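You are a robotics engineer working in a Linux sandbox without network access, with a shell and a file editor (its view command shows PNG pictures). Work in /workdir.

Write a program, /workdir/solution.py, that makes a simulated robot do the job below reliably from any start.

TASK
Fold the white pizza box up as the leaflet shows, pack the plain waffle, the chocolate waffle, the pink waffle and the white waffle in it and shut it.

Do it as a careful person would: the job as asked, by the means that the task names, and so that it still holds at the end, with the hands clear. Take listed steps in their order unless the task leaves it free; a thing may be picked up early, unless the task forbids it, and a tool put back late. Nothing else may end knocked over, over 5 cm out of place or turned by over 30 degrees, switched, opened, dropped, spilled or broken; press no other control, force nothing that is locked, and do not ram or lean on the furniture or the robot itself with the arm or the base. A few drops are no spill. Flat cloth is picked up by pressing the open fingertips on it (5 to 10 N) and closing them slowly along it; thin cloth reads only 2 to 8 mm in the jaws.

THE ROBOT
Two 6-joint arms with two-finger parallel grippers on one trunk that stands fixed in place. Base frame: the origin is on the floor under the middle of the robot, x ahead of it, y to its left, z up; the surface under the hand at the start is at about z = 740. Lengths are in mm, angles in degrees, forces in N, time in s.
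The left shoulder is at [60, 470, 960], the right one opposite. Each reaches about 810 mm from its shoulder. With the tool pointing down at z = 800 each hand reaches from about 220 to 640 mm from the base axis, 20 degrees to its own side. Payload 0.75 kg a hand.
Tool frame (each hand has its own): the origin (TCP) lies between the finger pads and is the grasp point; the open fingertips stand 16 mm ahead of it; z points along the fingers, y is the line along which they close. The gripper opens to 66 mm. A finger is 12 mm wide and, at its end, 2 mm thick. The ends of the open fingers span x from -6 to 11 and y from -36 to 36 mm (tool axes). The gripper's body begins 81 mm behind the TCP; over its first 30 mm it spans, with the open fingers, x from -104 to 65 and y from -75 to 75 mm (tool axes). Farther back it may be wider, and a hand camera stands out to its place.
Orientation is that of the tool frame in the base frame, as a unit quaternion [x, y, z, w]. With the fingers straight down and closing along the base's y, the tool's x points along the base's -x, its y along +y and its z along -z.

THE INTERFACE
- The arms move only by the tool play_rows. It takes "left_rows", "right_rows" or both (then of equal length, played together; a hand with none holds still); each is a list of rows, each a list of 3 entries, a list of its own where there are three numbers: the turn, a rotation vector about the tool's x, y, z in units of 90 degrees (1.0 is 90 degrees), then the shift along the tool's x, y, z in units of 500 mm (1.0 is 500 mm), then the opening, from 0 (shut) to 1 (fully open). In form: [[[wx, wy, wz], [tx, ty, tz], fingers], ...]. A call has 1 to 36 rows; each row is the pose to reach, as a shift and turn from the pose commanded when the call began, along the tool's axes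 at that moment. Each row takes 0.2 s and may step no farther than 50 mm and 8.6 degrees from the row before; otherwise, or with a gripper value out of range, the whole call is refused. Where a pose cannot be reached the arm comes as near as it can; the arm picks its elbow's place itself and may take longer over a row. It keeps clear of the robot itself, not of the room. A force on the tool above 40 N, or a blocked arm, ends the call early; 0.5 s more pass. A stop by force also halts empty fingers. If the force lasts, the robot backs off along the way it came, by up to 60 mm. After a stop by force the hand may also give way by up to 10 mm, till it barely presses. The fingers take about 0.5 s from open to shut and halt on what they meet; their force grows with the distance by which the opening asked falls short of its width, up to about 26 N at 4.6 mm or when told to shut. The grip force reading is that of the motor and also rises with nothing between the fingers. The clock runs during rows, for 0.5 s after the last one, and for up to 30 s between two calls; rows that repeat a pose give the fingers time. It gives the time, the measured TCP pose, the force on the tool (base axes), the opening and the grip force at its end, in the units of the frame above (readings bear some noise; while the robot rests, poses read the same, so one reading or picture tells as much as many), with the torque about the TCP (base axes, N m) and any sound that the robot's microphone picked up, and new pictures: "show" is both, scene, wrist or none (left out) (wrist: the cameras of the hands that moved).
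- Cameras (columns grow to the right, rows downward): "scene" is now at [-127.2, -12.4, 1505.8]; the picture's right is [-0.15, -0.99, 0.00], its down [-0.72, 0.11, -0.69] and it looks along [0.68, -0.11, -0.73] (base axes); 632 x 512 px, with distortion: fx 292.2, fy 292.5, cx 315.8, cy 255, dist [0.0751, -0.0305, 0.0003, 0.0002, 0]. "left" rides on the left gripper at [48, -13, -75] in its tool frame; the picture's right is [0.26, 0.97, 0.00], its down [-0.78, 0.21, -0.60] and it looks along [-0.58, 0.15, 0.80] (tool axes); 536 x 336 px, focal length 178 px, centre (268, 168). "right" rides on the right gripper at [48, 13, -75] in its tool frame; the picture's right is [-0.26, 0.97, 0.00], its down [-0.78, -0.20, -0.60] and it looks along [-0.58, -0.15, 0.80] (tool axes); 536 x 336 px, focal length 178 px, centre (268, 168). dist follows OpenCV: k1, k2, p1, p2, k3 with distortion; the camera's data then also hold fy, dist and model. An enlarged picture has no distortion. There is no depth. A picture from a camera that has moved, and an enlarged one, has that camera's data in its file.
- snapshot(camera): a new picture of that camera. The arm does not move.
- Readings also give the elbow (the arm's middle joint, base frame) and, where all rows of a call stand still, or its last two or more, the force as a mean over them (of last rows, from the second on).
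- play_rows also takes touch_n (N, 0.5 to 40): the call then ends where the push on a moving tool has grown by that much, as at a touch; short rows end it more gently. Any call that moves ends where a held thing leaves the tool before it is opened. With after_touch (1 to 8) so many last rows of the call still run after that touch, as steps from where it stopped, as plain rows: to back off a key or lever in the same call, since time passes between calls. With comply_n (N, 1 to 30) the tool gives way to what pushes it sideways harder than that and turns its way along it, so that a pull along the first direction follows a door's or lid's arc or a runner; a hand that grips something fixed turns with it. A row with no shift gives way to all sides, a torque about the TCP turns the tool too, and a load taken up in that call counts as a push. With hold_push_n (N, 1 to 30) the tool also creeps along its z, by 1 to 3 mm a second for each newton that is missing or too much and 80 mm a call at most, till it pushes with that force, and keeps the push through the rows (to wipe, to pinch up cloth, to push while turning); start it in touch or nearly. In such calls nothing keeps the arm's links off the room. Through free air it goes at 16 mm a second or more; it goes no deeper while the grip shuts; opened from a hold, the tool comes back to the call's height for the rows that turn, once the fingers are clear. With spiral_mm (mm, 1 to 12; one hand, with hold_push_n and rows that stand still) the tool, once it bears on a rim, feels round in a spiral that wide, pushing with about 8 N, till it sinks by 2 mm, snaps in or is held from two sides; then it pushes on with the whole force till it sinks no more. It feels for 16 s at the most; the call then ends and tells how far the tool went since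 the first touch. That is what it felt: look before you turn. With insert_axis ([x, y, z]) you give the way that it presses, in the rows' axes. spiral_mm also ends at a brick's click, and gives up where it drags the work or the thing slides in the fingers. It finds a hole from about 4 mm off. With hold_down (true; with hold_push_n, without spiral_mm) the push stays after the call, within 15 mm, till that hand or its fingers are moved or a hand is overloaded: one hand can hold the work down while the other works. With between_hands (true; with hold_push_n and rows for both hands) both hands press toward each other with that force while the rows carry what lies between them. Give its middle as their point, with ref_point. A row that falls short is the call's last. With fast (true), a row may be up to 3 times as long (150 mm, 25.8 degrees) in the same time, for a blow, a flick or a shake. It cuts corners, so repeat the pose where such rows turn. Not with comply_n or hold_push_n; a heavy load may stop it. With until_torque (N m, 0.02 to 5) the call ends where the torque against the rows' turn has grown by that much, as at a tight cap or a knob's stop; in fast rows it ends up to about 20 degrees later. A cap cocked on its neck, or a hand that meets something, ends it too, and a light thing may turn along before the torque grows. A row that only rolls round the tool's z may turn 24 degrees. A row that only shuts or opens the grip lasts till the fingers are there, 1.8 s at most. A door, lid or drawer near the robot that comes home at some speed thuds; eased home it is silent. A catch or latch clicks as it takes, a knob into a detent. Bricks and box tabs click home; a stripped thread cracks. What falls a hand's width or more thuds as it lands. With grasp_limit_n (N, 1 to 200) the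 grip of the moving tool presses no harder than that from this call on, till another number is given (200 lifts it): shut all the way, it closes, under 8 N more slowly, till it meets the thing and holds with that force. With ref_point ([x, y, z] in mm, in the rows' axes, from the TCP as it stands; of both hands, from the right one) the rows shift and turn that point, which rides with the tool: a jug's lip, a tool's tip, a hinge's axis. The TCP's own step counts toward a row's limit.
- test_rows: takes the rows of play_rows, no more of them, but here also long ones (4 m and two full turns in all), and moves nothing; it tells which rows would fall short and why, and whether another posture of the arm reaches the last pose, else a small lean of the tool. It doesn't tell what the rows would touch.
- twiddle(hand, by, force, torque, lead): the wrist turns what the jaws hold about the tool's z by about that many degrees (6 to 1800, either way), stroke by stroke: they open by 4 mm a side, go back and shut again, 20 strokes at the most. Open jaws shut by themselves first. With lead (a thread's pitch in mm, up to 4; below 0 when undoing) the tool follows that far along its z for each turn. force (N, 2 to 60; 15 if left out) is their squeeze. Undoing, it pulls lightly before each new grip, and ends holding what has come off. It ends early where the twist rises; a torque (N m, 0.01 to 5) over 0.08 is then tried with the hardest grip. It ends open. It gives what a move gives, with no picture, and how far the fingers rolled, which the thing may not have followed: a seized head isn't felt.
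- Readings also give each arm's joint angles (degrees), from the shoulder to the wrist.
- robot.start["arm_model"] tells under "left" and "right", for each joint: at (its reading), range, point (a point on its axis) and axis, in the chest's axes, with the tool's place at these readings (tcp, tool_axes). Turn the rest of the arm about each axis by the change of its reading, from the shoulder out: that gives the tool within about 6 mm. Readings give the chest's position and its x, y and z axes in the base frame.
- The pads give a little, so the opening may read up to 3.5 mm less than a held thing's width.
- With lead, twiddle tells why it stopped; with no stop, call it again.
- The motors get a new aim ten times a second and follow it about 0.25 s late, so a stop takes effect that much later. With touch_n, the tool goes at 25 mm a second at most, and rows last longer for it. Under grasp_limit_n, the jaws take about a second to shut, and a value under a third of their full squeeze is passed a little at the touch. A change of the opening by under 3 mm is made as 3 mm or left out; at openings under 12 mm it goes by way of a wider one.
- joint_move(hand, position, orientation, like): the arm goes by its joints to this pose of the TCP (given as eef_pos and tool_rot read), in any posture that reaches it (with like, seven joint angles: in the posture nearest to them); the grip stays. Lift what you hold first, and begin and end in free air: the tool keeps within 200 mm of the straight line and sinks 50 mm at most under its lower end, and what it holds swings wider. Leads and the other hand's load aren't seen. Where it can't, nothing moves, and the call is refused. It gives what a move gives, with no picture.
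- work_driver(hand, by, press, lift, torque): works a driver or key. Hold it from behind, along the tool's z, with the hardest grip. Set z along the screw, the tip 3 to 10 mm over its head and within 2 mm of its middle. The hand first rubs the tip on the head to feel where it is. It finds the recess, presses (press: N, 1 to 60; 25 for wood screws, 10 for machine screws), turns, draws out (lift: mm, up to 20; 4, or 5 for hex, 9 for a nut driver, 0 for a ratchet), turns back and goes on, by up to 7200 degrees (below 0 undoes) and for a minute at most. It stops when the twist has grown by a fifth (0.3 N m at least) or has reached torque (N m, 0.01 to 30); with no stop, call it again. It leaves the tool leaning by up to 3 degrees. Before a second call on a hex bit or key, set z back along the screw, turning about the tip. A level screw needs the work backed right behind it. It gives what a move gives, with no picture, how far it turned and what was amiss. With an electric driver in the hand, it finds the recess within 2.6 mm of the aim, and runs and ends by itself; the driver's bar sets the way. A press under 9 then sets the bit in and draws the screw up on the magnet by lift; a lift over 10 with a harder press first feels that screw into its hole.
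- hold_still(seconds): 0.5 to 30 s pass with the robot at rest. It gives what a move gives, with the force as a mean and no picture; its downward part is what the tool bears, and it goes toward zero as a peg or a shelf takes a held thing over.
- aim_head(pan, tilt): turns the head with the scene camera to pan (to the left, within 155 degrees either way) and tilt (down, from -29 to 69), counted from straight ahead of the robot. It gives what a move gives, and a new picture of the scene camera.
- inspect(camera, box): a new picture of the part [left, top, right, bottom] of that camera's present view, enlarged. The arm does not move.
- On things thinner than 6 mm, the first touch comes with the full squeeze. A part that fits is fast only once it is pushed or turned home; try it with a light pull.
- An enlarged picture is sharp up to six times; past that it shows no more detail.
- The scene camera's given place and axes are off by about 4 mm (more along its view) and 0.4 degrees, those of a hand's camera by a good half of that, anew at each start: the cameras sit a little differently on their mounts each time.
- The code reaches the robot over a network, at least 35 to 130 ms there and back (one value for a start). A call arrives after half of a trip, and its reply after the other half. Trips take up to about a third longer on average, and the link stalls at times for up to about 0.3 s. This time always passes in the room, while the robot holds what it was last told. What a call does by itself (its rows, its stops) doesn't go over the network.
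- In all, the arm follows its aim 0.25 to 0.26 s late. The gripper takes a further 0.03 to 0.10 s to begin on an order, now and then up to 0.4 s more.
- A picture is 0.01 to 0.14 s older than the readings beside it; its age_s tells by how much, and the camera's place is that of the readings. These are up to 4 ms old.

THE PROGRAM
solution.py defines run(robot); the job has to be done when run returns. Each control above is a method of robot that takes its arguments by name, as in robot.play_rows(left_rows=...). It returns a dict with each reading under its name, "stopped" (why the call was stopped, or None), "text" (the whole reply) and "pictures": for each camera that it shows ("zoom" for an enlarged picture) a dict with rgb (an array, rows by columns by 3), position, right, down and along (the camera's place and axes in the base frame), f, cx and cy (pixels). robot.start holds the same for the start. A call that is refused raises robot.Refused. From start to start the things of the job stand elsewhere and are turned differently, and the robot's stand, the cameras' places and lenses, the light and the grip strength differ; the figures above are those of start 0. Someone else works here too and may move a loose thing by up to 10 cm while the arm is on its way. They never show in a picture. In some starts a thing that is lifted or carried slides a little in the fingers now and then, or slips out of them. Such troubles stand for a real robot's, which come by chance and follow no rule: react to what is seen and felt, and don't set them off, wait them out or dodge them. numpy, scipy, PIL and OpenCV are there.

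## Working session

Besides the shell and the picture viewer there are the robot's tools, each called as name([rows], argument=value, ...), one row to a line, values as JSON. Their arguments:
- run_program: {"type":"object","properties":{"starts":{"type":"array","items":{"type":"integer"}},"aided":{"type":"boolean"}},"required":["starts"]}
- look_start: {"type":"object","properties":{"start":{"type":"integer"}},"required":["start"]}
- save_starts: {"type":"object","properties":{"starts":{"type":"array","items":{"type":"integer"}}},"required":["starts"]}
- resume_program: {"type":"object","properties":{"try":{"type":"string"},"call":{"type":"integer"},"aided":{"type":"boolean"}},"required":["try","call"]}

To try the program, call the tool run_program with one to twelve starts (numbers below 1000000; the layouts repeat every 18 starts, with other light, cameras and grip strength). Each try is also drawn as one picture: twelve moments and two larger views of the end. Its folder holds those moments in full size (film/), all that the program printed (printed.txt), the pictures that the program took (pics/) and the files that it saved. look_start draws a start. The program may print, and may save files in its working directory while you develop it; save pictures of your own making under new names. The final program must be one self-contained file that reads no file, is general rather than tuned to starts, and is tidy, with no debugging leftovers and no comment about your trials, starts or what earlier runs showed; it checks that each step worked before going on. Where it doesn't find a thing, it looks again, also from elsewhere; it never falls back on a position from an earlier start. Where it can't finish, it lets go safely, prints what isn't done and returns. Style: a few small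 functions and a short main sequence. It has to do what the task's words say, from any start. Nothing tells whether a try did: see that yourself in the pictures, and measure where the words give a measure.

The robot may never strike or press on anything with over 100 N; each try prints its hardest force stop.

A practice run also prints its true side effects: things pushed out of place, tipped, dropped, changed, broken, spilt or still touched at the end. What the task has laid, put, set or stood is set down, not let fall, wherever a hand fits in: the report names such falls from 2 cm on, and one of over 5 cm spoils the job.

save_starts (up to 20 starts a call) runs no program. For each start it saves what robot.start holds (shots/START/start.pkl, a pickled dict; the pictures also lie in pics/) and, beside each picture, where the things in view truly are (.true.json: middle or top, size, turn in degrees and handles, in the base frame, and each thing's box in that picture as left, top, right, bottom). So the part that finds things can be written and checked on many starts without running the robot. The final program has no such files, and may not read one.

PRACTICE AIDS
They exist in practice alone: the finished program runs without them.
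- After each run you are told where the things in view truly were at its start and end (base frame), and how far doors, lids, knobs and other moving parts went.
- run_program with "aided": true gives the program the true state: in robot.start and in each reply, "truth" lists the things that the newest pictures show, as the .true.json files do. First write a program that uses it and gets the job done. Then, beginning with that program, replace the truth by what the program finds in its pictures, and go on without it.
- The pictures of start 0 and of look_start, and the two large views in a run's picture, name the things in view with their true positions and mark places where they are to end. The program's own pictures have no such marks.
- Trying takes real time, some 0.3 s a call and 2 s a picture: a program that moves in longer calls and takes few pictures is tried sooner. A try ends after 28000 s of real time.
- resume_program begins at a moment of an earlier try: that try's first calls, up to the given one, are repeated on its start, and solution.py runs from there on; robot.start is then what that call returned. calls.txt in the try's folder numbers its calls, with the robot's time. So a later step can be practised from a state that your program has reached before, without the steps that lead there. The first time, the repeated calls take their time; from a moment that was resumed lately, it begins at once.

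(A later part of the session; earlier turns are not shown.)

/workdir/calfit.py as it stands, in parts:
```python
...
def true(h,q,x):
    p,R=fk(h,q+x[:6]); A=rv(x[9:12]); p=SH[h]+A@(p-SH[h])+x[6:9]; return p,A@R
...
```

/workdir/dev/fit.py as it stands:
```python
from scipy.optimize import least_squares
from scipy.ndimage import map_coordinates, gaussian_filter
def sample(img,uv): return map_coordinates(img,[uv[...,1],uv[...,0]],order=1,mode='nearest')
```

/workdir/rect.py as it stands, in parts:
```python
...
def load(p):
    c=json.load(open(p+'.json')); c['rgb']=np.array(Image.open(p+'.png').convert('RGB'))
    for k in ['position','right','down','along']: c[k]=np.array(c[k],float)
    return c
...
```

```bash
cd /workdir && ls -la . dev && cat mk.sh && cat dev/geo.py dev/cam.py dev/blank.py
```

```text
.:
total 76
drwxr-xr-x  8 agent agent 4096 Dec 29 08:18 .
drwxr-xr-x 22 root  root  4096 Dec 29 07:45 ..
drwxr-xr-x  2 agent agent 4096 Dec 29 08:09 __pycache__
-rw-r--r--  1 agent agent 2236 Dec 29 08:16 calfit.py
drwxr-xr-x  2 agent agent 4096 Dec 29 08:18 dev
-rw-r--r--  1 agent agent 1850 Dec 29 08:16 idfit.py
-rw-r--r--  1 agent agent  765 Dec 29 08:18 lib.py
-rwxr-xr-x  1 agent agent  126 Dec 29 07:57 mk.sh
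-rw-r--r--  1 agent agent  418 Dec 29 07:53 mont.py
-rw-r--r--  1 agent agent 1392 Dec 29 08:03 ov.py
drwxr-xr-x  2 agent agent 4096 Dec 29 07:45 pics
-rw-r--r--  1 agent agent 2908 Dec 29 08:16 pnp.py
-rw-r--r--  1 agent agent  939 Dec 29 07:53 rect.py
drwxr-xr-x 10 agent agent 4096 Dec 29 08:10 runs
drwxr-xr-x 20 agent agent 4096 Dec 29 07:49 shots
-rw-r--r--  1 agent agent 6729 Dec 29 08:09 solution.py
drwxr-xr-x  3 agent agent 4096 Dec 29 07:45 start0

dev:
total 48
drwxr-xr-x 2 agent agent 4096 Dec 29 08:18 .
drwxr-xr-x 8 agent agent 4096 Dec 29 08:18 ..
-rw-r--r-- 1 agent agent 3521 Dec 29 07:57 base.py
-rw-r--r-- 1 agent agent 3382 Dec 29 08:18 blank.py
-rw-r--r-- 1 agent agent 2594 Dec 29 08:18 cam.py
-rw-r--r-- 1 agent agent  894 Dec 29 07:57 e1.py
-rw-r--r-- 1 agent agent 1191 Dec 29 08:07 e2.py
-rw-r--r-- 1 agent agent 1209 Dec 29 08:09 e3.py
-rw-r--r-- 1 agent agent  796 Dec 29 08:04 exp.py
-rw-r--r-- 1 agent agent  193 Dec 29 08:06 fit.py
-rw-r--r-- 1 agent agent 1849 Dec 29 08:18 geo.py
-rw-r--r-- 1 agent agent 1203 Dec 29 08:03 kin.py
#!/bin/bash
cd /workdir; cat $(for f in "$@"; do echo dev/$f.py; done) > solution.py; python3 -m py_compile solution.py; date
"""Folds the pizza box as its leaflet shows, packs the four waffles and shuts the lid.

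Lengths are in mm, angles in degrees. The box frame has its origin on the table under the middle of
the box's floor, x across the box and y from the front wall toward the lid.
"""
import cv2
import numpy as np
from scipy.ndimage import gaussian_filter, map_coordinates
from scipy.optimize import least_squares
from scipy.spatial.transform import Rotation

TABLE = 740.0
CARD = 3.0
X, Y, UP = np.eye(3)


class Trouble(Exception):
    """A step that could not be finished."""


# ---------------------------------------------------------------- geometry

def vec(*values):
    return np.array(values, float)


def unit(v):
    return np.asarray(v, float) / np.linalg.norm(v, axis=-1, keepdims=True)


def spin(degrees):
    return Rotation.from_rotvec(degrees, degrees=True).as_matrix()


def spin_of(R):
    return Rotation.from_matrix(R).as_rotvec(degrees=True)


def turn(axis, degrees):
    (x, y, z), c, s = axis, np.cos(np.radians(degrees)), np.sin(np.radians(degrees))
    return c * np.eye(3) + s * np.array([[0, -z, y], [z, 0, -x], [-y, x, 0]]) + (1 - c) * np.outer(axis, axis)


def wrap(degrees):
    return (degrees + 180) % 360 - 180


def polar(degrees):
    return np.cos(np.radians(degrees)), np.sin(np.radians(degrees))


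def bearing(v):
    return np.degrees(np.arctan2(v[1], v[0]))


def attitude(along, closing):
    """The tool orientation whose fingers point `along` and close as nearly as may be along `closing`."""
    z = unit(along)
    y = unit(closing - np.dot(closing, z) * z)
    return np.column_stack([np.cross(y, z), y, z])


def leaning(toward, lean, roll=0):
    """Fingers leaning from straight down toward a bearing, closing across it but for the roll."""
    return turn(UP, toward) @ turn(Y, 180 - lean) @ turn(UP, roll)


# ---------------------------------------------------------------- cameras

class View:
    """A picture with its camera."""

    def __init__(self, picture):
        self.rgb = picture["rgb"]
        self.place = vec(*picture["position"])
        self.axes = np.column_stack([picture[k] for k in ("right", "down", "along")])
        self.focal = vec(picture["f"], picture.get("fy", picture["f"]))
        self.centre = vec(picture["cx"], picture["cy"])
        self.bend = picture.get("dist", (0, 0))[:2]
        self.size = vec(*self.rgb.shape[1::-1])
        self.light = gaussian_filter(np.log(self.rgb[..., 2] + 15.0), 0.7)

    def pixel(self, points):
        d = (points - self.place) @ self.axes
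        xy = d[..., :2] / np.maximum(d[..., 2:], 1)
        r2 = (xy ** 2).sum(-1, keepdims=True)
        return xy * (1 + self.bend[0] * r2 + self.bend[1] * r2 ** 2) * self.focal + self.centre

    def shows(self, pixels, margin=3):
        return ((pixels > margin) & (pixels < self.size - 1 - margin)).all(-1)

    def from_above(self, xs, ys, z):
        """The picture laid out on the level plane at height z, rows along xs and columns along ys."""
        grid = np.stack(np.broadcast_arrays(xs[:, None], ys[None], z), -1)
        return cv2.remap(self.rgb, self.pixel(grid).astype(np.float32), None, cv2.INTER_LINEAR)

    def normals(self, points, along, outward):
        """Where points of edges lie in the picture, and the way across each edge there."""
        at = self.pixel(points)
        tangent = unit(self.pixel(points + 0.5 * along) - at + 1e-9)
        across = tangent[:, ::-1] * [1, -1]
        side = np.sign(((self.pixel(points + 0.5 * outward) - at) * across).sum(1, keepdims=True))
        return at, across * side

    def edges(self, at, across, reach):
        """The nearby places where the picture falls from light to dark, and which of them were found."""
        steps = np.linspace(-reach, reach, 33)
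        line = at[:, None] + across[:, None] * steps[:, None]
        drop = sample(self.light, line - 0.8 * across[:, None]) - sample(self.light, line + 0.8 * across[:, None])
        lit = np.exp(sample(self.light, line - 2 * across[:, None]))
        best = (drop * lit ** 1.5).argmax(1)
        each = np.arange(len(at))
        return line[each, best], (drop[each, best] > 0.04) & (best > 0) & (best < 32) & self.shows(at)


def sample(image, pixels):
    return map_coordinates(image, [pixels[..., 1], pixels[..., 0]], order=1, mode="nearest")


def misses(view, points, found, across):
    return ((view.pixel(points) - found) * across).sum(1)


# ---------------------------------------------------------------- the flat blank

HALF_OUTLINE = [(42, -183.5), (44, -186.7), (74, -186.7), (76, -183.5), (101.5, -183.5), (104, -135.5), (104, -129),
                (108, -129), (110, -136), (145, -136), (155.5, -116), (155.5, -75.7), (157, -75.7), (157, 75.7),
                (155.5, 75.7), (155.5, 113), (145, 133), (110, 133), (102.4, 136), (110, 137), (120, 143), (132, 158),
                (144.5, 182), (144.5, 254), (102.4, 270), (102.4, 277.2), (97.5, 277.2), (86, 318.5)]
OUTLINE = np.array(HALF_OUTLINE + [(-x, y) for x, y in HALF_OUTLINE[::-1]])
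SLOTS = [np.array([(a, -74.7), (a, -70), (b, -70), (b, -74.7)]) for a, b in ((41, 77), (-77, -41))]


def rim(polygon, step=5.0):
    """Points along a polygon's longer edges, with the directions along the edge and out of the polygon."""
    points, along = [], []
    for a, b in zip(polygon, np.roll(polygon, -1, 0)):
        length = np.linalg.norm(b - a)
        for t in np.arange(2.5, length - 2.4, step) if length > 4.5 else ():
            points.append((*(a + (b - a) * t / length), CARD))
            along.append((*(b - a) / length, 0))
    return np.array(points), np.array(along), np.cross(along, UP)


BLANK_RIM = [np.concatenate(part) for part in zip(rim(OUTLINE), *(rim(slot, 3) for slot in SLOTS))]


def placed(pose, points):
    """Box-frame points in the base frame, for a pose (x, y, yaw) of the box."""
    return np.asarray(points, float) @ turn(UP, pose[2]).T + vec(pose[0], pose[1], TABLE)


def rim_at(pose, edge=BLANK_RIM):
    R = turn(UP, pose[2]).T
    return placed(pose, edge[0]), edge[1] @ R, edge[2] @ R


def rough_blank(view):
    """The best match of the blank's outline on the table, and how good it is."""
    cell = 3.0
    xs, ys = np.arange(-130, 1000, cell), np.arange(-560, 720, cell)
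    blue = view.from_above(xs, ys, TABLE + CARD)[..., 2].astype(np.float32)
    middle = blue[(xs > 260) & (xs < 580)][:, (ys > -200) & (ys < 380)]
    card = np.percentile(middle, 85)
    paleness = np.clip((blue / card - 0.72) / 0.2, 0, 1).astype(np.float32)
    best = (-1, None)
    for yaw in range(0, 360, 3):
        shape = np.zeros((240, 240), np.uint8)
        corners = OUTLINE @ turn(UP, yaw)[:2, :2].T / cell + 120
        cv2.fillPoly(shape, [np.round(corners[:, ::-1] * 16).astype(np.int32)], 1, shift=4)
        inside = (shape - cv2.erode(shape, np.ones((9, 9)))).astype(np.float32)
        outside = (cv2.dilate(shape, np.ones((9, 9))) - shape).astype(np.float32)
        score = cv2.matchTemplate(paleness, inside / inside.sum() - outside / outside.sum(), cv2.TM_CCORR)
        row, column = np.unravel_index(score.argmax(), score.shape)
        if score.max() > best[0]:
            best = (score.max(), vec(xs[row + 120], ys[column + 120], yaw))
    return best


def fit_rim(view, pose, edge=BLANK_RIM, reaches=(8, 4, 2, 2)):
    """The pose that lays an outline on the picture's edges, and the share of the outline that was met."""
    for reach in reaches:
        at, across = view.normals(*rim_at(pose, edge))
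        found, ok = view.edges(at, across, reach)
        fit = least_squares(lambda p: misses(view, placed(p, edge[0][ok]), found[ok], across[ok]), pose,
                            loss="cauchy", f_scale=max(0.5, reach / 5))
        pose = fit.x
    return pose, (np.abs(fit.fun) < 1.2).sum() / len(at)
```

```bash
cd /workdir && cat dev/base.py dev/kin.py dev/exp.py dev/e3.py lib.py
```

```text
import numpy as np, cv2, pickle
from scipy.spatial.transform import Rotation as Rot
np.set_printoptions(precision=1,suppress=True,linewidth=200)
UP=np.array([0,0,1.])
def vec(*a): return np.array(a,float)
def unit(v): v=np.asarray(v,float); return v/np.linalg.norm(v)
def turn(axis,deg): return Rot.from_rotvec(unit(axis)*np.radians(deg)).as_matrix()
def frame(z,y):
    z=unit(z); y=unit(y-np.dot(y,z)*z); return np.column_stack([np.cross(y,z),y,z])
def heading(deg): return vec(np.cos(np.radians(deg)),np.sin(np.radians(deg)),0)
def lean(az,tilt,roll=0):
    z=heading(az)*np.sin(np.radians(tilt))-UP*np.cos(np.radians(tilt))
    return frame(z,heading(az+90))@turn(UP,roll)
def project(c,P):
    d=np.asarray(P,float)-c['position']; z=d@c['along']; x=d@c['right']/z; y=d@c['down']/z
    if c.get('dist') is not None:
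        k1,k2,p1,p2,k3=c['dist']; r2=x*x+y*y; s=1+k1*r2+k2*r2*r2+k3*r2**3
        x,y=x*s+2*p1*x*y+p2*(r2+2*x*x),y*s+p1*(r2+2*y*y)+2*p2*x*y
    return np.stack([c['f']*x+c['cx'],c.get('fy',c['f'])*y+c['cy']],-1)
SH={'left':vec(60,470,960),'right':vec(60,-470,960)}
class Bot:
    def __init__(s,robot):
        s.robot=robot; s.last=robot.start; s.cam=robot.start.get('pictures',{}).get('scene'); s.log=[]
        s.cmd={h:[s.pos(h),s.rot(h),1.0] for h in SH}
    def pos(s,h): return np.array(s.last[h+'_eef_pos'],float)
    def rot(s,h): return Rot.from_quat(s.last[h+'_tool_rot']).as_matrix()
    def note(s,r,tag=''):
        s.last=r; s.log.append((tag,{h:[np.copy(x) for x in s.cmd[h]] for h in SH},r))
        if r.get('stopped'): print('  STOP',r['stopped'])
    def show(s,h,tag=''):
        p,R,g=s.cmd[h]; r=s.last
        print(f"{tag} t={r['t']} {h} cmd",p,'err',s.pos(h)-p,'rot',np.degrees(Rot.from_matrix(s.rot(h)@R.T).as_rotvec()),'F',np.array(r[h+'_ft_force']),'w',r[h+'_gripper_width'],'q',np.array(r[h+'_joint angles']))
    def jump(s,h,p,R):
        r=s.robot.joint_move(hand=h,position=list(map(float,p)),orientation=Rot.from_matrix(R).as_quat().tolist())
        s.cmd[h][:2]=[np.array(p,float),R]; s.note(r,'jump')
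    def path(s,h,way,step=30,deg=7):
        out=[]; p0,R0,g0=s.cmd[h]
        for w in way:
            p,R,g=[w[i] if i<len(w) and w[i] is not None else (p0,R0,g0)[i] for i in range(3)]
            p=np.array(p,float); rv=Rot.from_matrix(R0.T@R).as_rotvec()
            n=max(1,int(np.ceil(max(np.linalg.norm(p-p0)/step,np.degrees(np.linalg.norm(rv))/deg))))
            out+=[(p0+(p-p0)*k/n,R0@Rot.from_rotvec(rv*k/n).as_matrix(),g0+(g-g0)*k/n) for k in range(1,n+1)]
            p0,R0,g0=p,R,g
        return out
    def play(s,paths,**kw):
        n=max(map(len,paths.values()))
        for a in range(0,n,36):
            rows={}; end={}
            for h,P in paths.items():
                P=(P+[P[-1]]*(n-len(P)))[a:a+36]; p0,R0,_=s.cmd[h]
                rows[h+'_rows']=[[(Rot.from_matrix(R0.T@R).as_rotvec()/(np.pi/2)).tolist(),(R0.T@(p-p0)/500).tolist(),float(np.clip(g,0,1))] for p,R,g in P]; end[h]=list(P[-1])
            k=dict(kw)
            if a+36<n: k.pop('show',None)
            r=s.robot.play_rows(**rows,**k); s.cmd.update(end); s.note(r,'play')
            if r['stopped']: break
        return r
    def go(s,h,*way,step=30,deg=7,**kw): return s.play({h:s.path(h,way,step,deg)},**kw)
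    def zoom(s,p,half):
        u,v=project(s.cam,p); r=s.robot.inspect(camera='scene',box=[int(u-half*1.23),int(v-half),int(u+half*1.23),int(v+half)]); s.log.append(('zoom',None,r)); return r
    def dump(s): pickle.dump(s.log,open('log.pkl','wb'))
SIDE={'left':-1,'right':1}
TOOL=np.array([[0,0,1.],[0,1,0],[-1,0,0]])
X,Y=vec(1,0,0),vec(0,1,0)
def fk(h,q):
    sg=SIDE[h]; A=turn(UP,sg*q[0]); B=A@turn(Y,q[1]); C=B@turn(Y,q[2]-90)
    wrist=SH[h]+B@vec(60,0,300)+C@vec(300,0,0)
    R=C@turn(X,sg*q[3])@turn(Y,q[4])@turn(X,sg*q[5])@TOOL
    return wrist+200*R[:,2],R
def ik(h,p,R,like=None):
    sg=SIDE[h]; w=np.asarray(p)-200*R[:,2]-SH[h]; r=np.hypot(w[0],w[1]); d=np.hypot(r,w[2]); L=np.hypot(60,300)
    if d>L+300-1: return None
    q1=np.degrees(np.arctan2(w[1],w[0]))
    up=np.degrees(np.arctan2(w[2],r)+np.arccos((L*L+d*d-300**2)/(2*L*d)))
    q2=90-up-np.degrees(np.arctan2(60,300))
    pitch=np.degrees(np.arccos((300**2+d*d-L*L)/(2*300*d))-np.arctan2(w[2],r))
    M=(turn(UP,q1)@turn(Y,pitch)).T@R@TOOL.T
    b=np.degrees(np.arccos(np.clip(M[0,0],-1,1))); a=np.degrees(np.arctan2(M[1,0],-M[2,0])); c=np.degrees(np.arctan2(M[0,1],M[0,2]))
    wrap=lambda x:(x+180)%360-180
    S=[vec(sg*q1,q2,pitch+90-q2,sg*a,b,sg*c),vec(sg*q1,q2,pitch+90-q2,wrap(sg*a+180),-b,wrap(sg*c+180))]
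    if like is None: return S[0]
    return min(S,key=lambda q:np.abs(q-like)[3:].sum())
def joints(r,h): return np.delete(np.array(r[h+'_joint angles'],float),2)
def truth(b,r=None,show=True):
    r=r or b.last; T={t['name'].replace('white pizza box','').strip():t for t in r.get('truth',[]) if 'pizza' in t['name']}
    if show: print('   TRUTH',{k:t['now'] for k,t in T.items() if 'now' in t},[(t['centre'],t['yaw'],t['tilt']) for k,t in T.items() if k==''])
    return T
def boxframe(b):
    t=truth(b,b.robot.start,False)['']; return vec(t['centre'][0],t['centre'][1],740),turn(UP,t['yaw'])
def settle(b,h,p,R,g=None,n=2):
    b.go(h,(p+b.off[h],R,g))
    for i in range(n):
        e=b.pos(h)-p
        if np.linalg.norm(e)<1: break
        b.off[h]=b.off[h]-e; b.go(h,(p+b.off[h],R,g))
def mv(b,h,*way,**kw): return b.go(h,*[(w[0]+b.off[h],)+tuple(w[1:]) for w in way],**kw)
def lowest(R,ys): return min((R@vec(x,y,16))[2] for x in (-6,6) for y in ys)
def run(robot):
    b=Bot(robot); o,B=boxframe(b); rng=np.random.default_rng(1)
    park={'left':(vec(300,400,1000),lean(-15,10)),'right':(vec(300,-400,1000),lean(15,10))}
    for h in SH: b.jump(h,*park[h])
    b.zoom(o+B@vec(0,66,0),62)
    for h in SH:
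        sg=SIDE[h]; n=0
        while n<12:
            p=vec(rng.uniform(290,470),rng.uniform(-60,200) if h=='left' else rng.uniform(-120,90),rng.uniform(830,930))
            az=np.degrees(np.arctan2(*(p-SH[h])[1::-1]))
            R=lean(az+rng.uniform(-40,40),rng.uniform(0,40),rng.uniform(-100,100)); q=ik(h,p,R)
            if q is None or q[4]<12 or abs(q[3])>70 or q[2]<45: continue
            look=R@vec(-0.45,0,0.89); hit=p+look*(p[2]-740)/-look[2] if look[2]<-.4 else None
            if hit is None or np.abs((B.T@(hit-o))-vec(0,66,0))[:2].dot([1.7,1])>200: continue
            n+=1; b.jump(h,p,R); b.go(h,(p,R),show='wrist')
        for q0 in ([45,15,105,10,40,20],[52,35,65,-15,50,-30]):
            q=vec(*q0); b.jump(h,*fk(h,q))
            for k in range(36):
                q=q+rng.normal(size=6)*(0.35 if k%6 else 2.0)+(vec(*q0)-q)*.1
                b.go(h,fk(h,q),step=10 if k%12 else 40)
        b.jump(h,*park[h])
    b.dump()
import pickle,json,sys,time
from PIL import Image
for f in ('geo','cam','blank'): exec(open(f'/workdir/dev/{f}.py').read())
np.set_printoptions(precision=2,suppress=True,linewidth=200)
def sheet(ims,cols,out='/tmp/a.png'):
    h=max(i.shape[0] for i in ims); w=max(i.shape[1] for i in ims); W=np.zeros((h*-(-len(ims)//cols),w*cols,3),np.uint8)
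    for j,i in enumerate(ims): W[j//cols*h:j//cols*h+i.shape[0],j%cols*w:j%cols*w+i.shape[1]]=i
    Image.fromarray(W).save(out)
def pic(p):
    c=json.load(open(p+'.json')); c['rgb']=np.array(Image.open(p+'.png').convert('RGB')); return c
def truths(i):
    T={}
    for c in ['scene','left','right']:
        for t in json.load(open(f'/workdir/shots/{i}/pics/000_{c}.true.json'))['things']: T[t['name']]=t
    return T
```

```bash
cd /workdir && cat calfit.py idfit.py pnp.py ov.py; ls runs runs/007_start16 start0/pics; cat runs/007_start16/calls.txt | head -20
```

```text
exec(open('/workdir/pnp.py').read())
np.set_printoptions(precision=1)
D=pickle.load(open('/tmp/pnp.pkl','rb'))
def corr(c,B,o,x):
    mask=fingermask(c); g=gaussian_filter(c['rgb'][...,2].astype(float),0.6)
    P=o+np.c_[EP,np.full(len(EP),3)]@B.T; N=np.c_[EN,np.zeros(len(EN))]@B.T; rad=2
    k=moved(c,x); uv=project(k,P); n=project(k,P+0.5*N)-uv; t=project(k,P+0.5*np.cross(UP,N))-uv
    t/=np.linalg.norm(t,axis=1)[:,None]; n-=t*(n*t).sum(1)[:,None]; n/=np.linalg.norm(n,axis=1)[:,None]
    ok=((P-k['position'])@k['along']>20)&(uv[:,0]>4)&(uv[:,0]<531)&(uv[:,1]>4)&(uv[:,1]<331)&(sample(mask,uv)<.1)
    s=np.arange(-rad,rad+.01,.1); S=uv[:,None]+n[:,None]*s[None,:,None]
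    d=sample(g,S-n[:,None]*.7)-sample(g,S+n[:,None]*.7); j=d.argmax(1); ok&=(d.max(1)>8)&(j>0)&(j<len(s)-1)
    return P[ok],S[np.arange(len(j)),j][ok],n[ok]
rv=lambda w:Rot.from_rotvec(np.radians(w)).as_matrix()
def true(h,q,x):
    p,R=fk(h,q+x[:6]); A=rv(x[9:12]); p=SH[h]+A@(p-SH[h])+x[6:9]; return p,A@R
for (s,h),V in D.items():
    V=[v for v in V if v[4]<.3]; obs=[]
    for c,r,x,n,e,B,o in V:
        p,R=tipview(c,r,h); q=joints(r,h); C=np.column_stack([c['right'],c['down'],c['along']])
        obs.append((c,q,R.T@(c['position']-p),R.T@C,corr(c,B,o,x),ik(h,p,R,q)))
    if s==16: print('mount',np.mean([o[2] for o in obs],0),np.std([o[2] for o in obs],0), np.round(np.mean([o[3] for o in obs],0),4).tolist())
    for name,use,qi in [('j+cam',[0,1,2,3,4,5,12,13,14,15,16,17],5),('j+base+cam',list(range(18)),5),('same,jointread',list(range(18)),1),('+f',list(range(19)),5)]:
        def f(y):
            x=np.zeros(19); x[use]=y; out=[]
            for ob in obs:
                c,_,t,M,(P,tg,n),_=ob
                p,R=true(h,ob[qi],x); C=R@M@rv(x[15:18])
                k=dict(c,position=p+R@(t+x[12:15]),right=C[:,0],down=C[:,1],along=C[:,2],f=c['f']*(1+x[18]/100))
                out.append(((project(k,P)-tg)*n).sum(1))
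            return np.concatenate(out+[x*np.r_[[.02]*6,[.05]*3,[.2]*3,[.05]*3,[.5]*3,.1]])
        r=least_squares(f,np.zeros(len(use))); r=least_squares(f,r.x,loss='cauchy',f_scale=.5); x=np.zeros(19); x[use]=r.x
        print(s,h,name,'med',round(np.median(np.abs(r.fun)),3),'dq',x[:6],'base',x[6:12],'cam',x[12:])
exec(open('/workdir/ov.py').read())
from scipy.optimize import least_squares
np.set_printoptions(precision=2)
def loads(q):
    a2=np.radians(q[1]+11.3); a3=np.radians(q[1]+q[2]-90)
    z=turn(Y,q[1]+q[2]-90)@turn(X,q[3])@turn(Y,q[4])@X
    el=306*np.sin(a2); wr=300*np.cos(a3); hd=110*z[0]
    t3=(0.9*wr*.55+0.95*(wr+hd))*9.81e-3; t2=t3+(0.8*.6+1.85)*el*9.81e-3
    return t2,t3,0.95*9.81e-3*hd
D={}
for s in (16,4,3):
    L=pickle.load(open(f'runs/007_start{s}/log.pkl','rb'))
    for h in SH:
        rows=[]
        for tag,c,r in L:
            if tag=='zoom': continue
            p=vec(*r[h+'_eef_pos']); R=Rot.from_quat(r[h+'_tool_rot']).as_matrix(); q=joints(r,h)
            qc=ik(h,c[h][0],c[h][1],q); q=ik(h,p,R,q)
            if rows and np.abs(qc-rows[-1][0]).max()<1e-6: continue
            rows.append((qc,q,p,R,loads(q),c[h][0]))
        D[s,h]=rows
def pred(x,rows):
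    out=[]
    for a,b in zip(rows[:-1],rows[1:]):
        t2,t3,t5=b[4]
        mid=vec(0,x[0]*t2+x[1],x[2]*t3+x[3],0,x[4]*t5,0); w=vec(x[5],x[6]+x[7]*t2,x[8]+x[9]*t3,x[10],x[11],x[12])
        out.append(np.clip(a[1],b[0]+mid-w,b[0]+mid+w))
    return np.array(out)
x0=vec(.15,0,.1,0,.1,.15,.3,.05,.2,.05,.1,.1,.1)
def res(x,keys): return np.concatenate([(pred(x,D[k])-np.array([r[1] for r in D[k][1:]])).ravel() for k in keys])
xa=least_squares(res,x0,args=(list(D),),loss='soft_l1',f_scale=.2).x; print('all',np.round(xa,3).tolist())
for k in D:
    x=least_squares(res,xa,args=([k],),loss='soft_l1',f_scale=.2).x
    e=lambda x:np.array([fk(k[1],q)[0]-r[2] for q,r in zip(pred(x,D[k]),D[k][1:])])
    print(k,x,'\n   jres',res(x,[k]).reshape(-1,6).std(0),'cart',e(x).std(0),'common',e(xa).mean(0),e(xa).std(0),'t2',np.mean([r[4][0] for r in D[k]]))
print(np.corrcoef(res(xa,list(D)).reshape(-1,6).T))
r=res(xa,[(16,'left')]).reshape(-1,6); print(r[14:40].T)
exec(open('/workdir/ov.py').read()); exec(open('/workdir/dev/fit.py').read())
def moved(c,x):
    D=Rot.from_rotvec(np.radians(x[3:])).as_matrix(); c=dict(c)
    c['position']=c['position']+x[:3]
    for k in ('right','down','along'): c[k]=D@c[k]
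    return c
def edgepts():
    P=[];N=[];K=[]
    def add(a,b,k,step=5):
        a=vec(*a);b=vec(*b);L=np.linalg.norm(b-a)
        if L<12: return
        for t in np.arange(3,L-2.9,step): P.append(a+(b-a)*t/L); d=(b-a)/L; N.append(vec(d[1],-d[0])); K.append(k)
    for a,b in zip(OUT[:-1],OUT[1:]): add(a,b,0)
    for s in (1,-1):
        Q=[(41*s,-74.7),(41*s,-70),(77*s,-70),(77*s,-74.7),(41*s,-74.7)][::s]
        for a,b in zip(Q[:-1],Q[1:]): add(a,b,1,3)
    return np.array(P),np.array(N),np.array(K)
EP,EN,EK=edgepts()
def pnp(c,B,o,mask,x0=None):
    g=gaussian_filter(c['rgb'][...,2].astype(float),0.6); x=np.zeros(6) if x0 is None else x0
    P=o+np.c_[EP,np.full(len(EP),3)]@B.T; N=np.c_[EN,np.zeros(len(EN))]@B.T
    for rad in (7,4,2.5,2.5):
        k=moved(c,x); uv=project(k,P); n=project(k,P+0.5*N)-uv; t=project(k,P+0.5*np.cross(UP,N))-uv
        t/=np.linalg.norm(t,axis=1)[:,None]; n-=t*(n*t).sum(1)[:,None]; n/=np.linalg.norm(n,axis=1)[:,None]
        ok=((P-k['position'])@k['along']>20)&(uv[:,0]>4)&(uv[:,0]<531)&(uv[:,1]>4)&(uv[:,1]<331)&(sample(mask,uv)<.1)
        s=np.arange(-rad,rad+.01,.25); S=uv[:,None]+n[:,None]*s[None,:,None]
        d=sample(g,S-n[:,None]*.7)-sample(g,S+n[:,None]*.7); j=d.argmax(1); ok&=(d.max(1)>8)&(j>0)&(j<len(s)-1)
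        tg=S[np.arange(len(j)),j]
        f=lambda x:np.r_[((project(moved(c,x),P[ok])-tg[ok])*n[ok]).sum(1),x[:3]*.03,x[3:]*.1]
        r=least_squares(f,x,loss='cauchy',f_scale=max(.4,rad/5)); x=r.x
    return x,ok.sum(),np.median(np.abs(r.fun))
def fingermask(c):
    m=(cv2.GaussianBlur(c['rgb'],(0,0),1).max(2)<90).astype(np.uint8); m[:100]=0
    m=cv2.morphologyEx(m,cv2.MORPH_OPEN,np.ones((7,7),np.uint8))
    return cv2.dilate(m,np.ones((13,13),np.uint8)).astype(float)
def tipview(c,r,h):
    R=Rot.from_quat(r[h+'_tool_rot']).as_matrix(); p=vec(*r[h+'_eef_pos']); return p,R
def coarse(c,B,o,mask):
    g=gaussian_filter(np.log(c['rgb'][...,2]+10.),1.5)
    P=o+np.c_[EP,np.full(len(EP),3)]@B.T; N=np.c_[EN,np.zeros(len(EN))]@B.T
    uv=project(c,P); n=project(c,P+0.5*N)-uv; t=project(c,P+0.5*np.cross(UP,N))-uv
    t/=np.linalg.norm(t,axis=1)[:,None]; n-=t*(n*t).sum(1)[:,None]; n/=np.linalg.norm(n,axis=1)[:,None]
    ok=((P-c['position'])@c['along']>20)&(EK==0)&(np.abs(uv-[268,168])<[290,190]).all(1); P=P[ok]; n=n[ok]
    G=np.stack(np.meshgrid(*[np.arange(-6,6.1,1)]*3),-1).reshape(-1,3); best=(-1e9,None)
    for w in G:
        uv=project(moved(c,np.r_[0,0,0,w]),P); v=(sample(mask,uv)<.1)&(np.abs(uv-[268,168])<[265,165]).all(1)
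        s=(np.clip(sample(g,uv-2.5*n)-sample(g,uv+2.5*n),-.3,.3)*v).sum()
        if s>best[0]: best=(s,w)
    return np.r_[0,0,0,best[1]]
import sys,pickle
exec(open('/workdir/dev/base.py').read()); exec(open('/workdir/dev/kin.py').read())
from PIL import Image
HALF=[(0,-183.5),(42,-183.5),(44,-186.7),(74,-186.7),(76,-183.5),(101.5,-183.5),(104,-135.5),(104,-129),(108,-129),(110,-136),(145,-136),(155.5,-116),(155.5,-75.7),(157,-75.7),(157,75.7),(155.5,75.7),(155.5,113),(145,133),(110,133),(102.4,136),(110,137),(120,143),(132,158),(144.5,182),(144.5,254),(102.4,270),(102.4,277.2),(97.5,277.2),(86,318.5),(0,318.5)]
OUT=np.array(HALF+[(-x,y) for x,y in HALF[::-1]],float)
def draw(c,Rb,ob,col=(255,0,0),im=None):
    im=c['rgb'].copy() if im is None else im
    polys=[OUT]+[np.array([(41*s,-74.7),(77*s,-74.7),(77*s,-70),(41*s,-70),(41*s,-74.7)]) for s in (1,-1)]
    for P in polys:
        Q=np.concatenate([np.linspace(a,b,8) for a,b in zip(P[:-1],P[1:])]); W=ob+np.c_[Q,np.full(len(Q),3)]@Rb.T
        ok=(W-c['position'])@c['along']>10; uv=project(c,W)
        for i in range(len(uv)-1):
            if ok[i] and ok[i+1]: cv2.line(im,tuple((uv[i]*16).astype(int)),tuple((uv[i+1]*16).astype(int)),col,1,cv2.LINE_AA,4)
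    return im
def sheet(ims,cols,out='/tmp/a.png'):
    h=max(i.shape[0] for i in ims); w=max(i.shape[1] for i in ims); W=np.zeros((h*-(-len(ims)//cols),w*cols,3),np.uint8)
    for j,i in enumerate(ims): W[j//cols*h:j//cols*h+i.shape[0],j%cols*w:j%cols*w+i.shape[1]]=i
    Image.fromarray(W).save(out)
runs:
002_start0
003_start0
004_start0
005_start16
006_start16
007_start16
007_start3
007_start4

runs/007_start16:
calls.txt
film
film.png
log.pkl
pics
printed.txt
solution.py

start0/pics:
000_left.json
000_left.png
000_right.json
000_right.png
000_scene.json
000_scene.png
1 2.3 s joint_move
2 3.7 s joint_move
3 3.8 s inspect
4 5.6 s joint_move
5 6.5 s play_rows
6 9.0 s joint_move
7 9.8 s play_rows
8 11.5 s joint_move
9 12.4 s play_rows
10 14.0 s joint_move
11 14.8 s play_rows
12 16.7 s joint_move
13 17.6 s play_rows
14 20.8 s joint_move
15 21.6 s play_rows
16 25.0 s joint_move
17 25.9 s play_rows
18 28.0 s joint_move
19 28.9 s play_rows
20 31.3 s joint_move
```

View /workdir/start0/pics/000_scene.png

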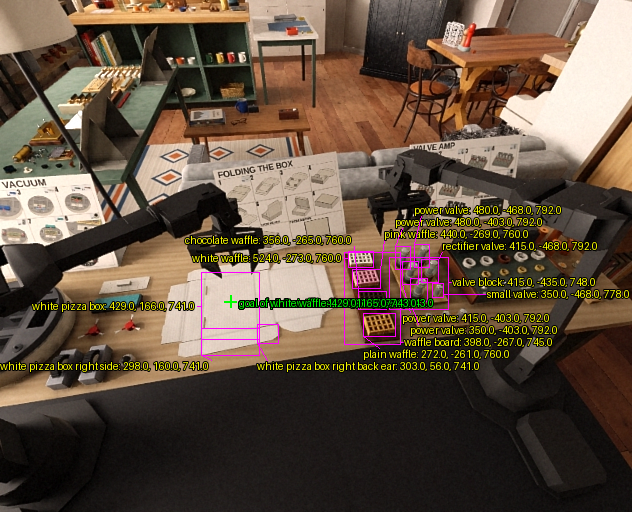

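```bash
cd /workdir && python3 - <<'E'
import pickle,json
s=pickle.load(open('shots/16/start.pkl','rb'))
print([k for k in s])
for h in ('left','right'):
    m=s['arm_model'][h]
    print(h,[ (j['range']) for j in m['joints']] if 'joints' in m else m)
for t in json.load(open('shots/16/pics/000_scene.true.json'))['things']:
    if 'pizza' in t['name'] or 'waffle' in t['name']: print(t)
L=pickle.load(open('runs/007_start16/log.pkl','rb'))
r=L[4][2]; print([k for k in r]); print(r['text'][:1500]); print({k:v for k,v in r['pictures']['left'].items() if k!='rgb'})
z=L[2][2]; print({k:v for k,v in z['pictures']['zoom'].items() if k!='rgb'}, z['pictures']['zoom']['rgb'].shape)
from PIL import Image
Image.fromarray(z['pictures']['zoom']['rgb']).save('/tmp/a.png')
E
```

```text
['stopped', 'text', 't', 'left_eef_pos', 'left_tool_rot', 'left_ft_force', 'left_ft_torque', 'left_gripper_width', 'left_finger_force', 'left_joint angles', 'left_elbow', 'right_eef_pos', 'right_tool_rot', 'right_ft_force', 'right_ft_torque', 'right_gripper_width', 'right_finger_force', 'right_joint angles', 'right_elbow', 'chest position', 'chest axes', 'head pan, tilt', 'pictures', 'arm_model']
left {'at': [55.35, 32.69, 0.0, 51.81, -0.03, 96.58, 55.05], 'range': [[-175.0, 175.0], [-104.0, 70.0], [0.0, 0.0], [2.0, 178.0], [-175.0, 175.0], [-105.0, 126.0], [-175.0, 175.0]], 'point': [[60.0, 470.0, -48.0], [60.0, 470.0, 0.0], [60.0, 470.0, 0.0], [180.6, 295.5, 220.3], [293.8, 131.7, 239.5], [350.4, 49.8, 249.1], [349.3, 51.5, 144.3]], 'axis': [[0.0, 0.0, -1.0], [0.8226, 0.5686, 0.0], [0.0, 0.0, 0.0], [0.8226, 0.5686, 0.0], [-0.5659, 0.8189, -0.0958], [0.8226, 0.5686, 0.0006], [0.0102, -0.0158, 0.9998]], 'slides': [False, False, False, False, False, False, False], 'tcp': [348.4, 53.0, 49.4], 'tool_axes': [[-0.9999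, 0.0043, 0.0095], [0.0044, 0.9999, 0.0158], [-0.0094, 0.0158, -0.9998]]}
right {'at': [22.02, -1.05, 0.0, 101.97, 0.03, 79.7, 21.74], 'range': [[-175.0, 175.0], [-104.0, 70.0], [0.0, 0.0], [2.0, 178.0], [-175.0, 175.0], [-105.0, 126.0], [-175.0, 175.0]], 'point': [[60.0, -470.0, -48.0], [60.0, -470.0, 0.0], [60.0, -470.0, 0.0], [110.1, -449.7, 301.0], [292.1, -376.1, 263.2], [383.2, -339.3, 244.2], [382.1, -339.7, 139.5]], 'axis': [[0.0, 0.0, 1.0], [-0.3749, 0.9271, 0.0], [0.0, 0.0, 0.0], [-0.3749, 0.9271, 0.0], [0.9103, 0.3681, -0.1893], [-0.3748, 0.9271, 0.0005], [-0.0101, -0.0036, -0.9999]], 'slides': [False, False, False, False, False, False, False], 'tcp': [381.2, -340.0, 44.5], 'tool_axes': [[-0.9999, -0.004, 0.0093], [-0.004, 1.0, -0.0035], [-0.0093, -0.0036, -1.0]]}
{'name': 'white pizza box', 'centre': [408.0, 100.0, 741.0], 'size': [213.0, 158.0, 3.0], 'yaw': 178.0, 'tilt': 0, 'foot_top_z': [740.0, 743.0], 'box': [237, 192, 294, 253]}
{'name': 'plain waffle', 'centre': [346.0, -306.0, 760.0], 'size': [76.0, 52.0, 21.0], 'yaw': -92.0, 'tilt': 0, 'foot_top_z': [750.0, 771.0], 'box': [394, 217, 425, 236]}
{'name': 'white pizza box inside', 'top': [408.0, 98.0, 743.0], 'size': [186.0, 121.0], 'yaw': 178.0}
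{'name': 'chocolate waffle', 'centre': [430.0, -314.0, 760.0], 'size': [76.0, 52.0, 21.0], 'yaw': -99.0, 'tilt': 0, 'foot_top_z': [750.0, 771.0], 'box': [392, 193, 421, 213]}
{'name': 'pink waffle', 'centre': [513.0, -322.0, 760.0], 'size': [76.0, 52.0, 21.0], 'yaw': -93.0, 'tilt': 0, 'foot_top_z': [750.0, 771.0], 'box': [389, 173, 417, 190]}
{'name': 'white waffle', 'centre': [597.0, -330.0, 760.0], 'size': [76.0, 52.0, 21.0], 'yaw': -97.0, 'tilt': 0, 'foot_top_z': [750.0, 771.0], 'box': [387, 153, 413, 170]}
{'name': 'waffle board', 'centre': [472.0, -318.0, 745.0], 'size': [100.0, 340.0, 10.0], 'yaw': -95.0, 'tilt': 0, 'foot_top_z': [740.0, 750.0], 'box': [382, 155, 428, 243]}
{'name': 'white pizza box back wall', 'centre': [404.0, -4.0, 741.0], 'moves': 'turns', 'axis': [-1.0, 0.04, 0.0], 'pivot': [405.0, 21.0, 741.0], 'now': -0.0, 'shut_open': [90.0, 0.0], 'box': [294, 192, 312, 251]}
{'name': 'white pizza box right back ear', 'centre': [273.0, 2.0, 741.0], 'handles': [[276.0, -20.0, 741.0]], 'moves': 'turns', 'axis': [-1.0, 0.04, 0.0], 'pivot': [273.0, 30.0, 741.0], 'now': 0.0, 'shut_open': [90.0, 0.0], 'box': [293, 251, 313, 267]}
{'name': 'white pizza box right side', 'centre': [277.0, 105.0, 741.0], 'moves': 'turns', 'axis': [0.04, 1.0, 0.0], 'pivot': [302.0, 104.0, 741.0], 'now': 0.0, 'shut_open': [90.0, 0.0], 'box': [236, 251, 293, 269]}
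['stopped', 'text', 't', 'left_eef_pos', 'left_tool_rot', 'left_ft_force', 'left_mean force', 'left_ft_torque', 'left_gripper_width', 'left_finger_force', 'left_joint angles', 'left_elbow', 'right_eef_pos', 'right_tool_rot', 'right_ft_force', 'right_mean force', 'right_ft_torque', 'right_gripper_width', 'right_finger_force', 'right_joint angles', 'right_elbow', "left joints allow a turn about the tool's z of", 'chest position', 'chest axes', 'head pan, tilt', 'truth', 'pictures']
t: 6.5
left_eef_pos: [345.6, 149.7, 854.1]
left_tool_rot: [0.283, 0.959, -0.02, 0.029]
left_ft_force: [-3.8, 3.2, 0.9]
left_mean force: [-3.92, 4.43, 0.77]
left_ft_torque: [0.03, 0.0, -0.06]
left_gripper_width: 66.0
left_finger_force: 0.0
left_joint angles: [48.2, 21.2, 0.0, 102.1, 0.3, 52.6, 15.2]
left_elbow: [169.1, 348.1, 1218.0]
right_eef_pos: [299.3, -399.7, 996.3]
right_tool_rot: [-0.128, 0.989, 0.011, 0.077]
right_ft_force: [3.6, 0.9, 0.8]
right_mean force: [3.55, 1.16, 1.54]
right_ft_torque: [0.01, 0.18, -0.02]
right_gripper_width: 66.0
right_finger_force: 0.1
right_joint angles: [16.6, -25.4, 0.0, 127.5, -0.2, 69.0, 1.7]
right_elbow: [-11.8, -491.1, 1256.9]
left joints allow a turn about the tool's z of: [190.0, -160.0]
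chest position: [0.0, -0.1, 959.9]
chest axes: [[1.0, 0.0, 0.0], [0.0, 1.0, 0.0], [0.0, 0.0, 1.0]]
head pan, tilt: [-4.0, 60.5]
{'position': array([295.4, 168.9, 926.5]), 'right': array([ 0.3093,  0.9501, -0.0384]), 'down': array([ 0.7343, -0.213 ,  0.6446]), 'along': array([ 0.6043, -0.2276, -0.7636]), 'f': 178.4, 'cx': 268.0, 'cy': 168.0, 'age_s': 0.016}
{'position': array([-140.5,   -4.7, 1487.8]), 'right': array([-0.0698, -0.9976,  0.    ]), 'down': array([-0.8685,  0.0607, -0.4919]), 'along': array([ 0.4907, -0.0343, -0.8706]), 'f': 1281.0, 'cx': 423.7, 'cy': 403.1, 'age_s': 0.023} (511, 632, 3)
```

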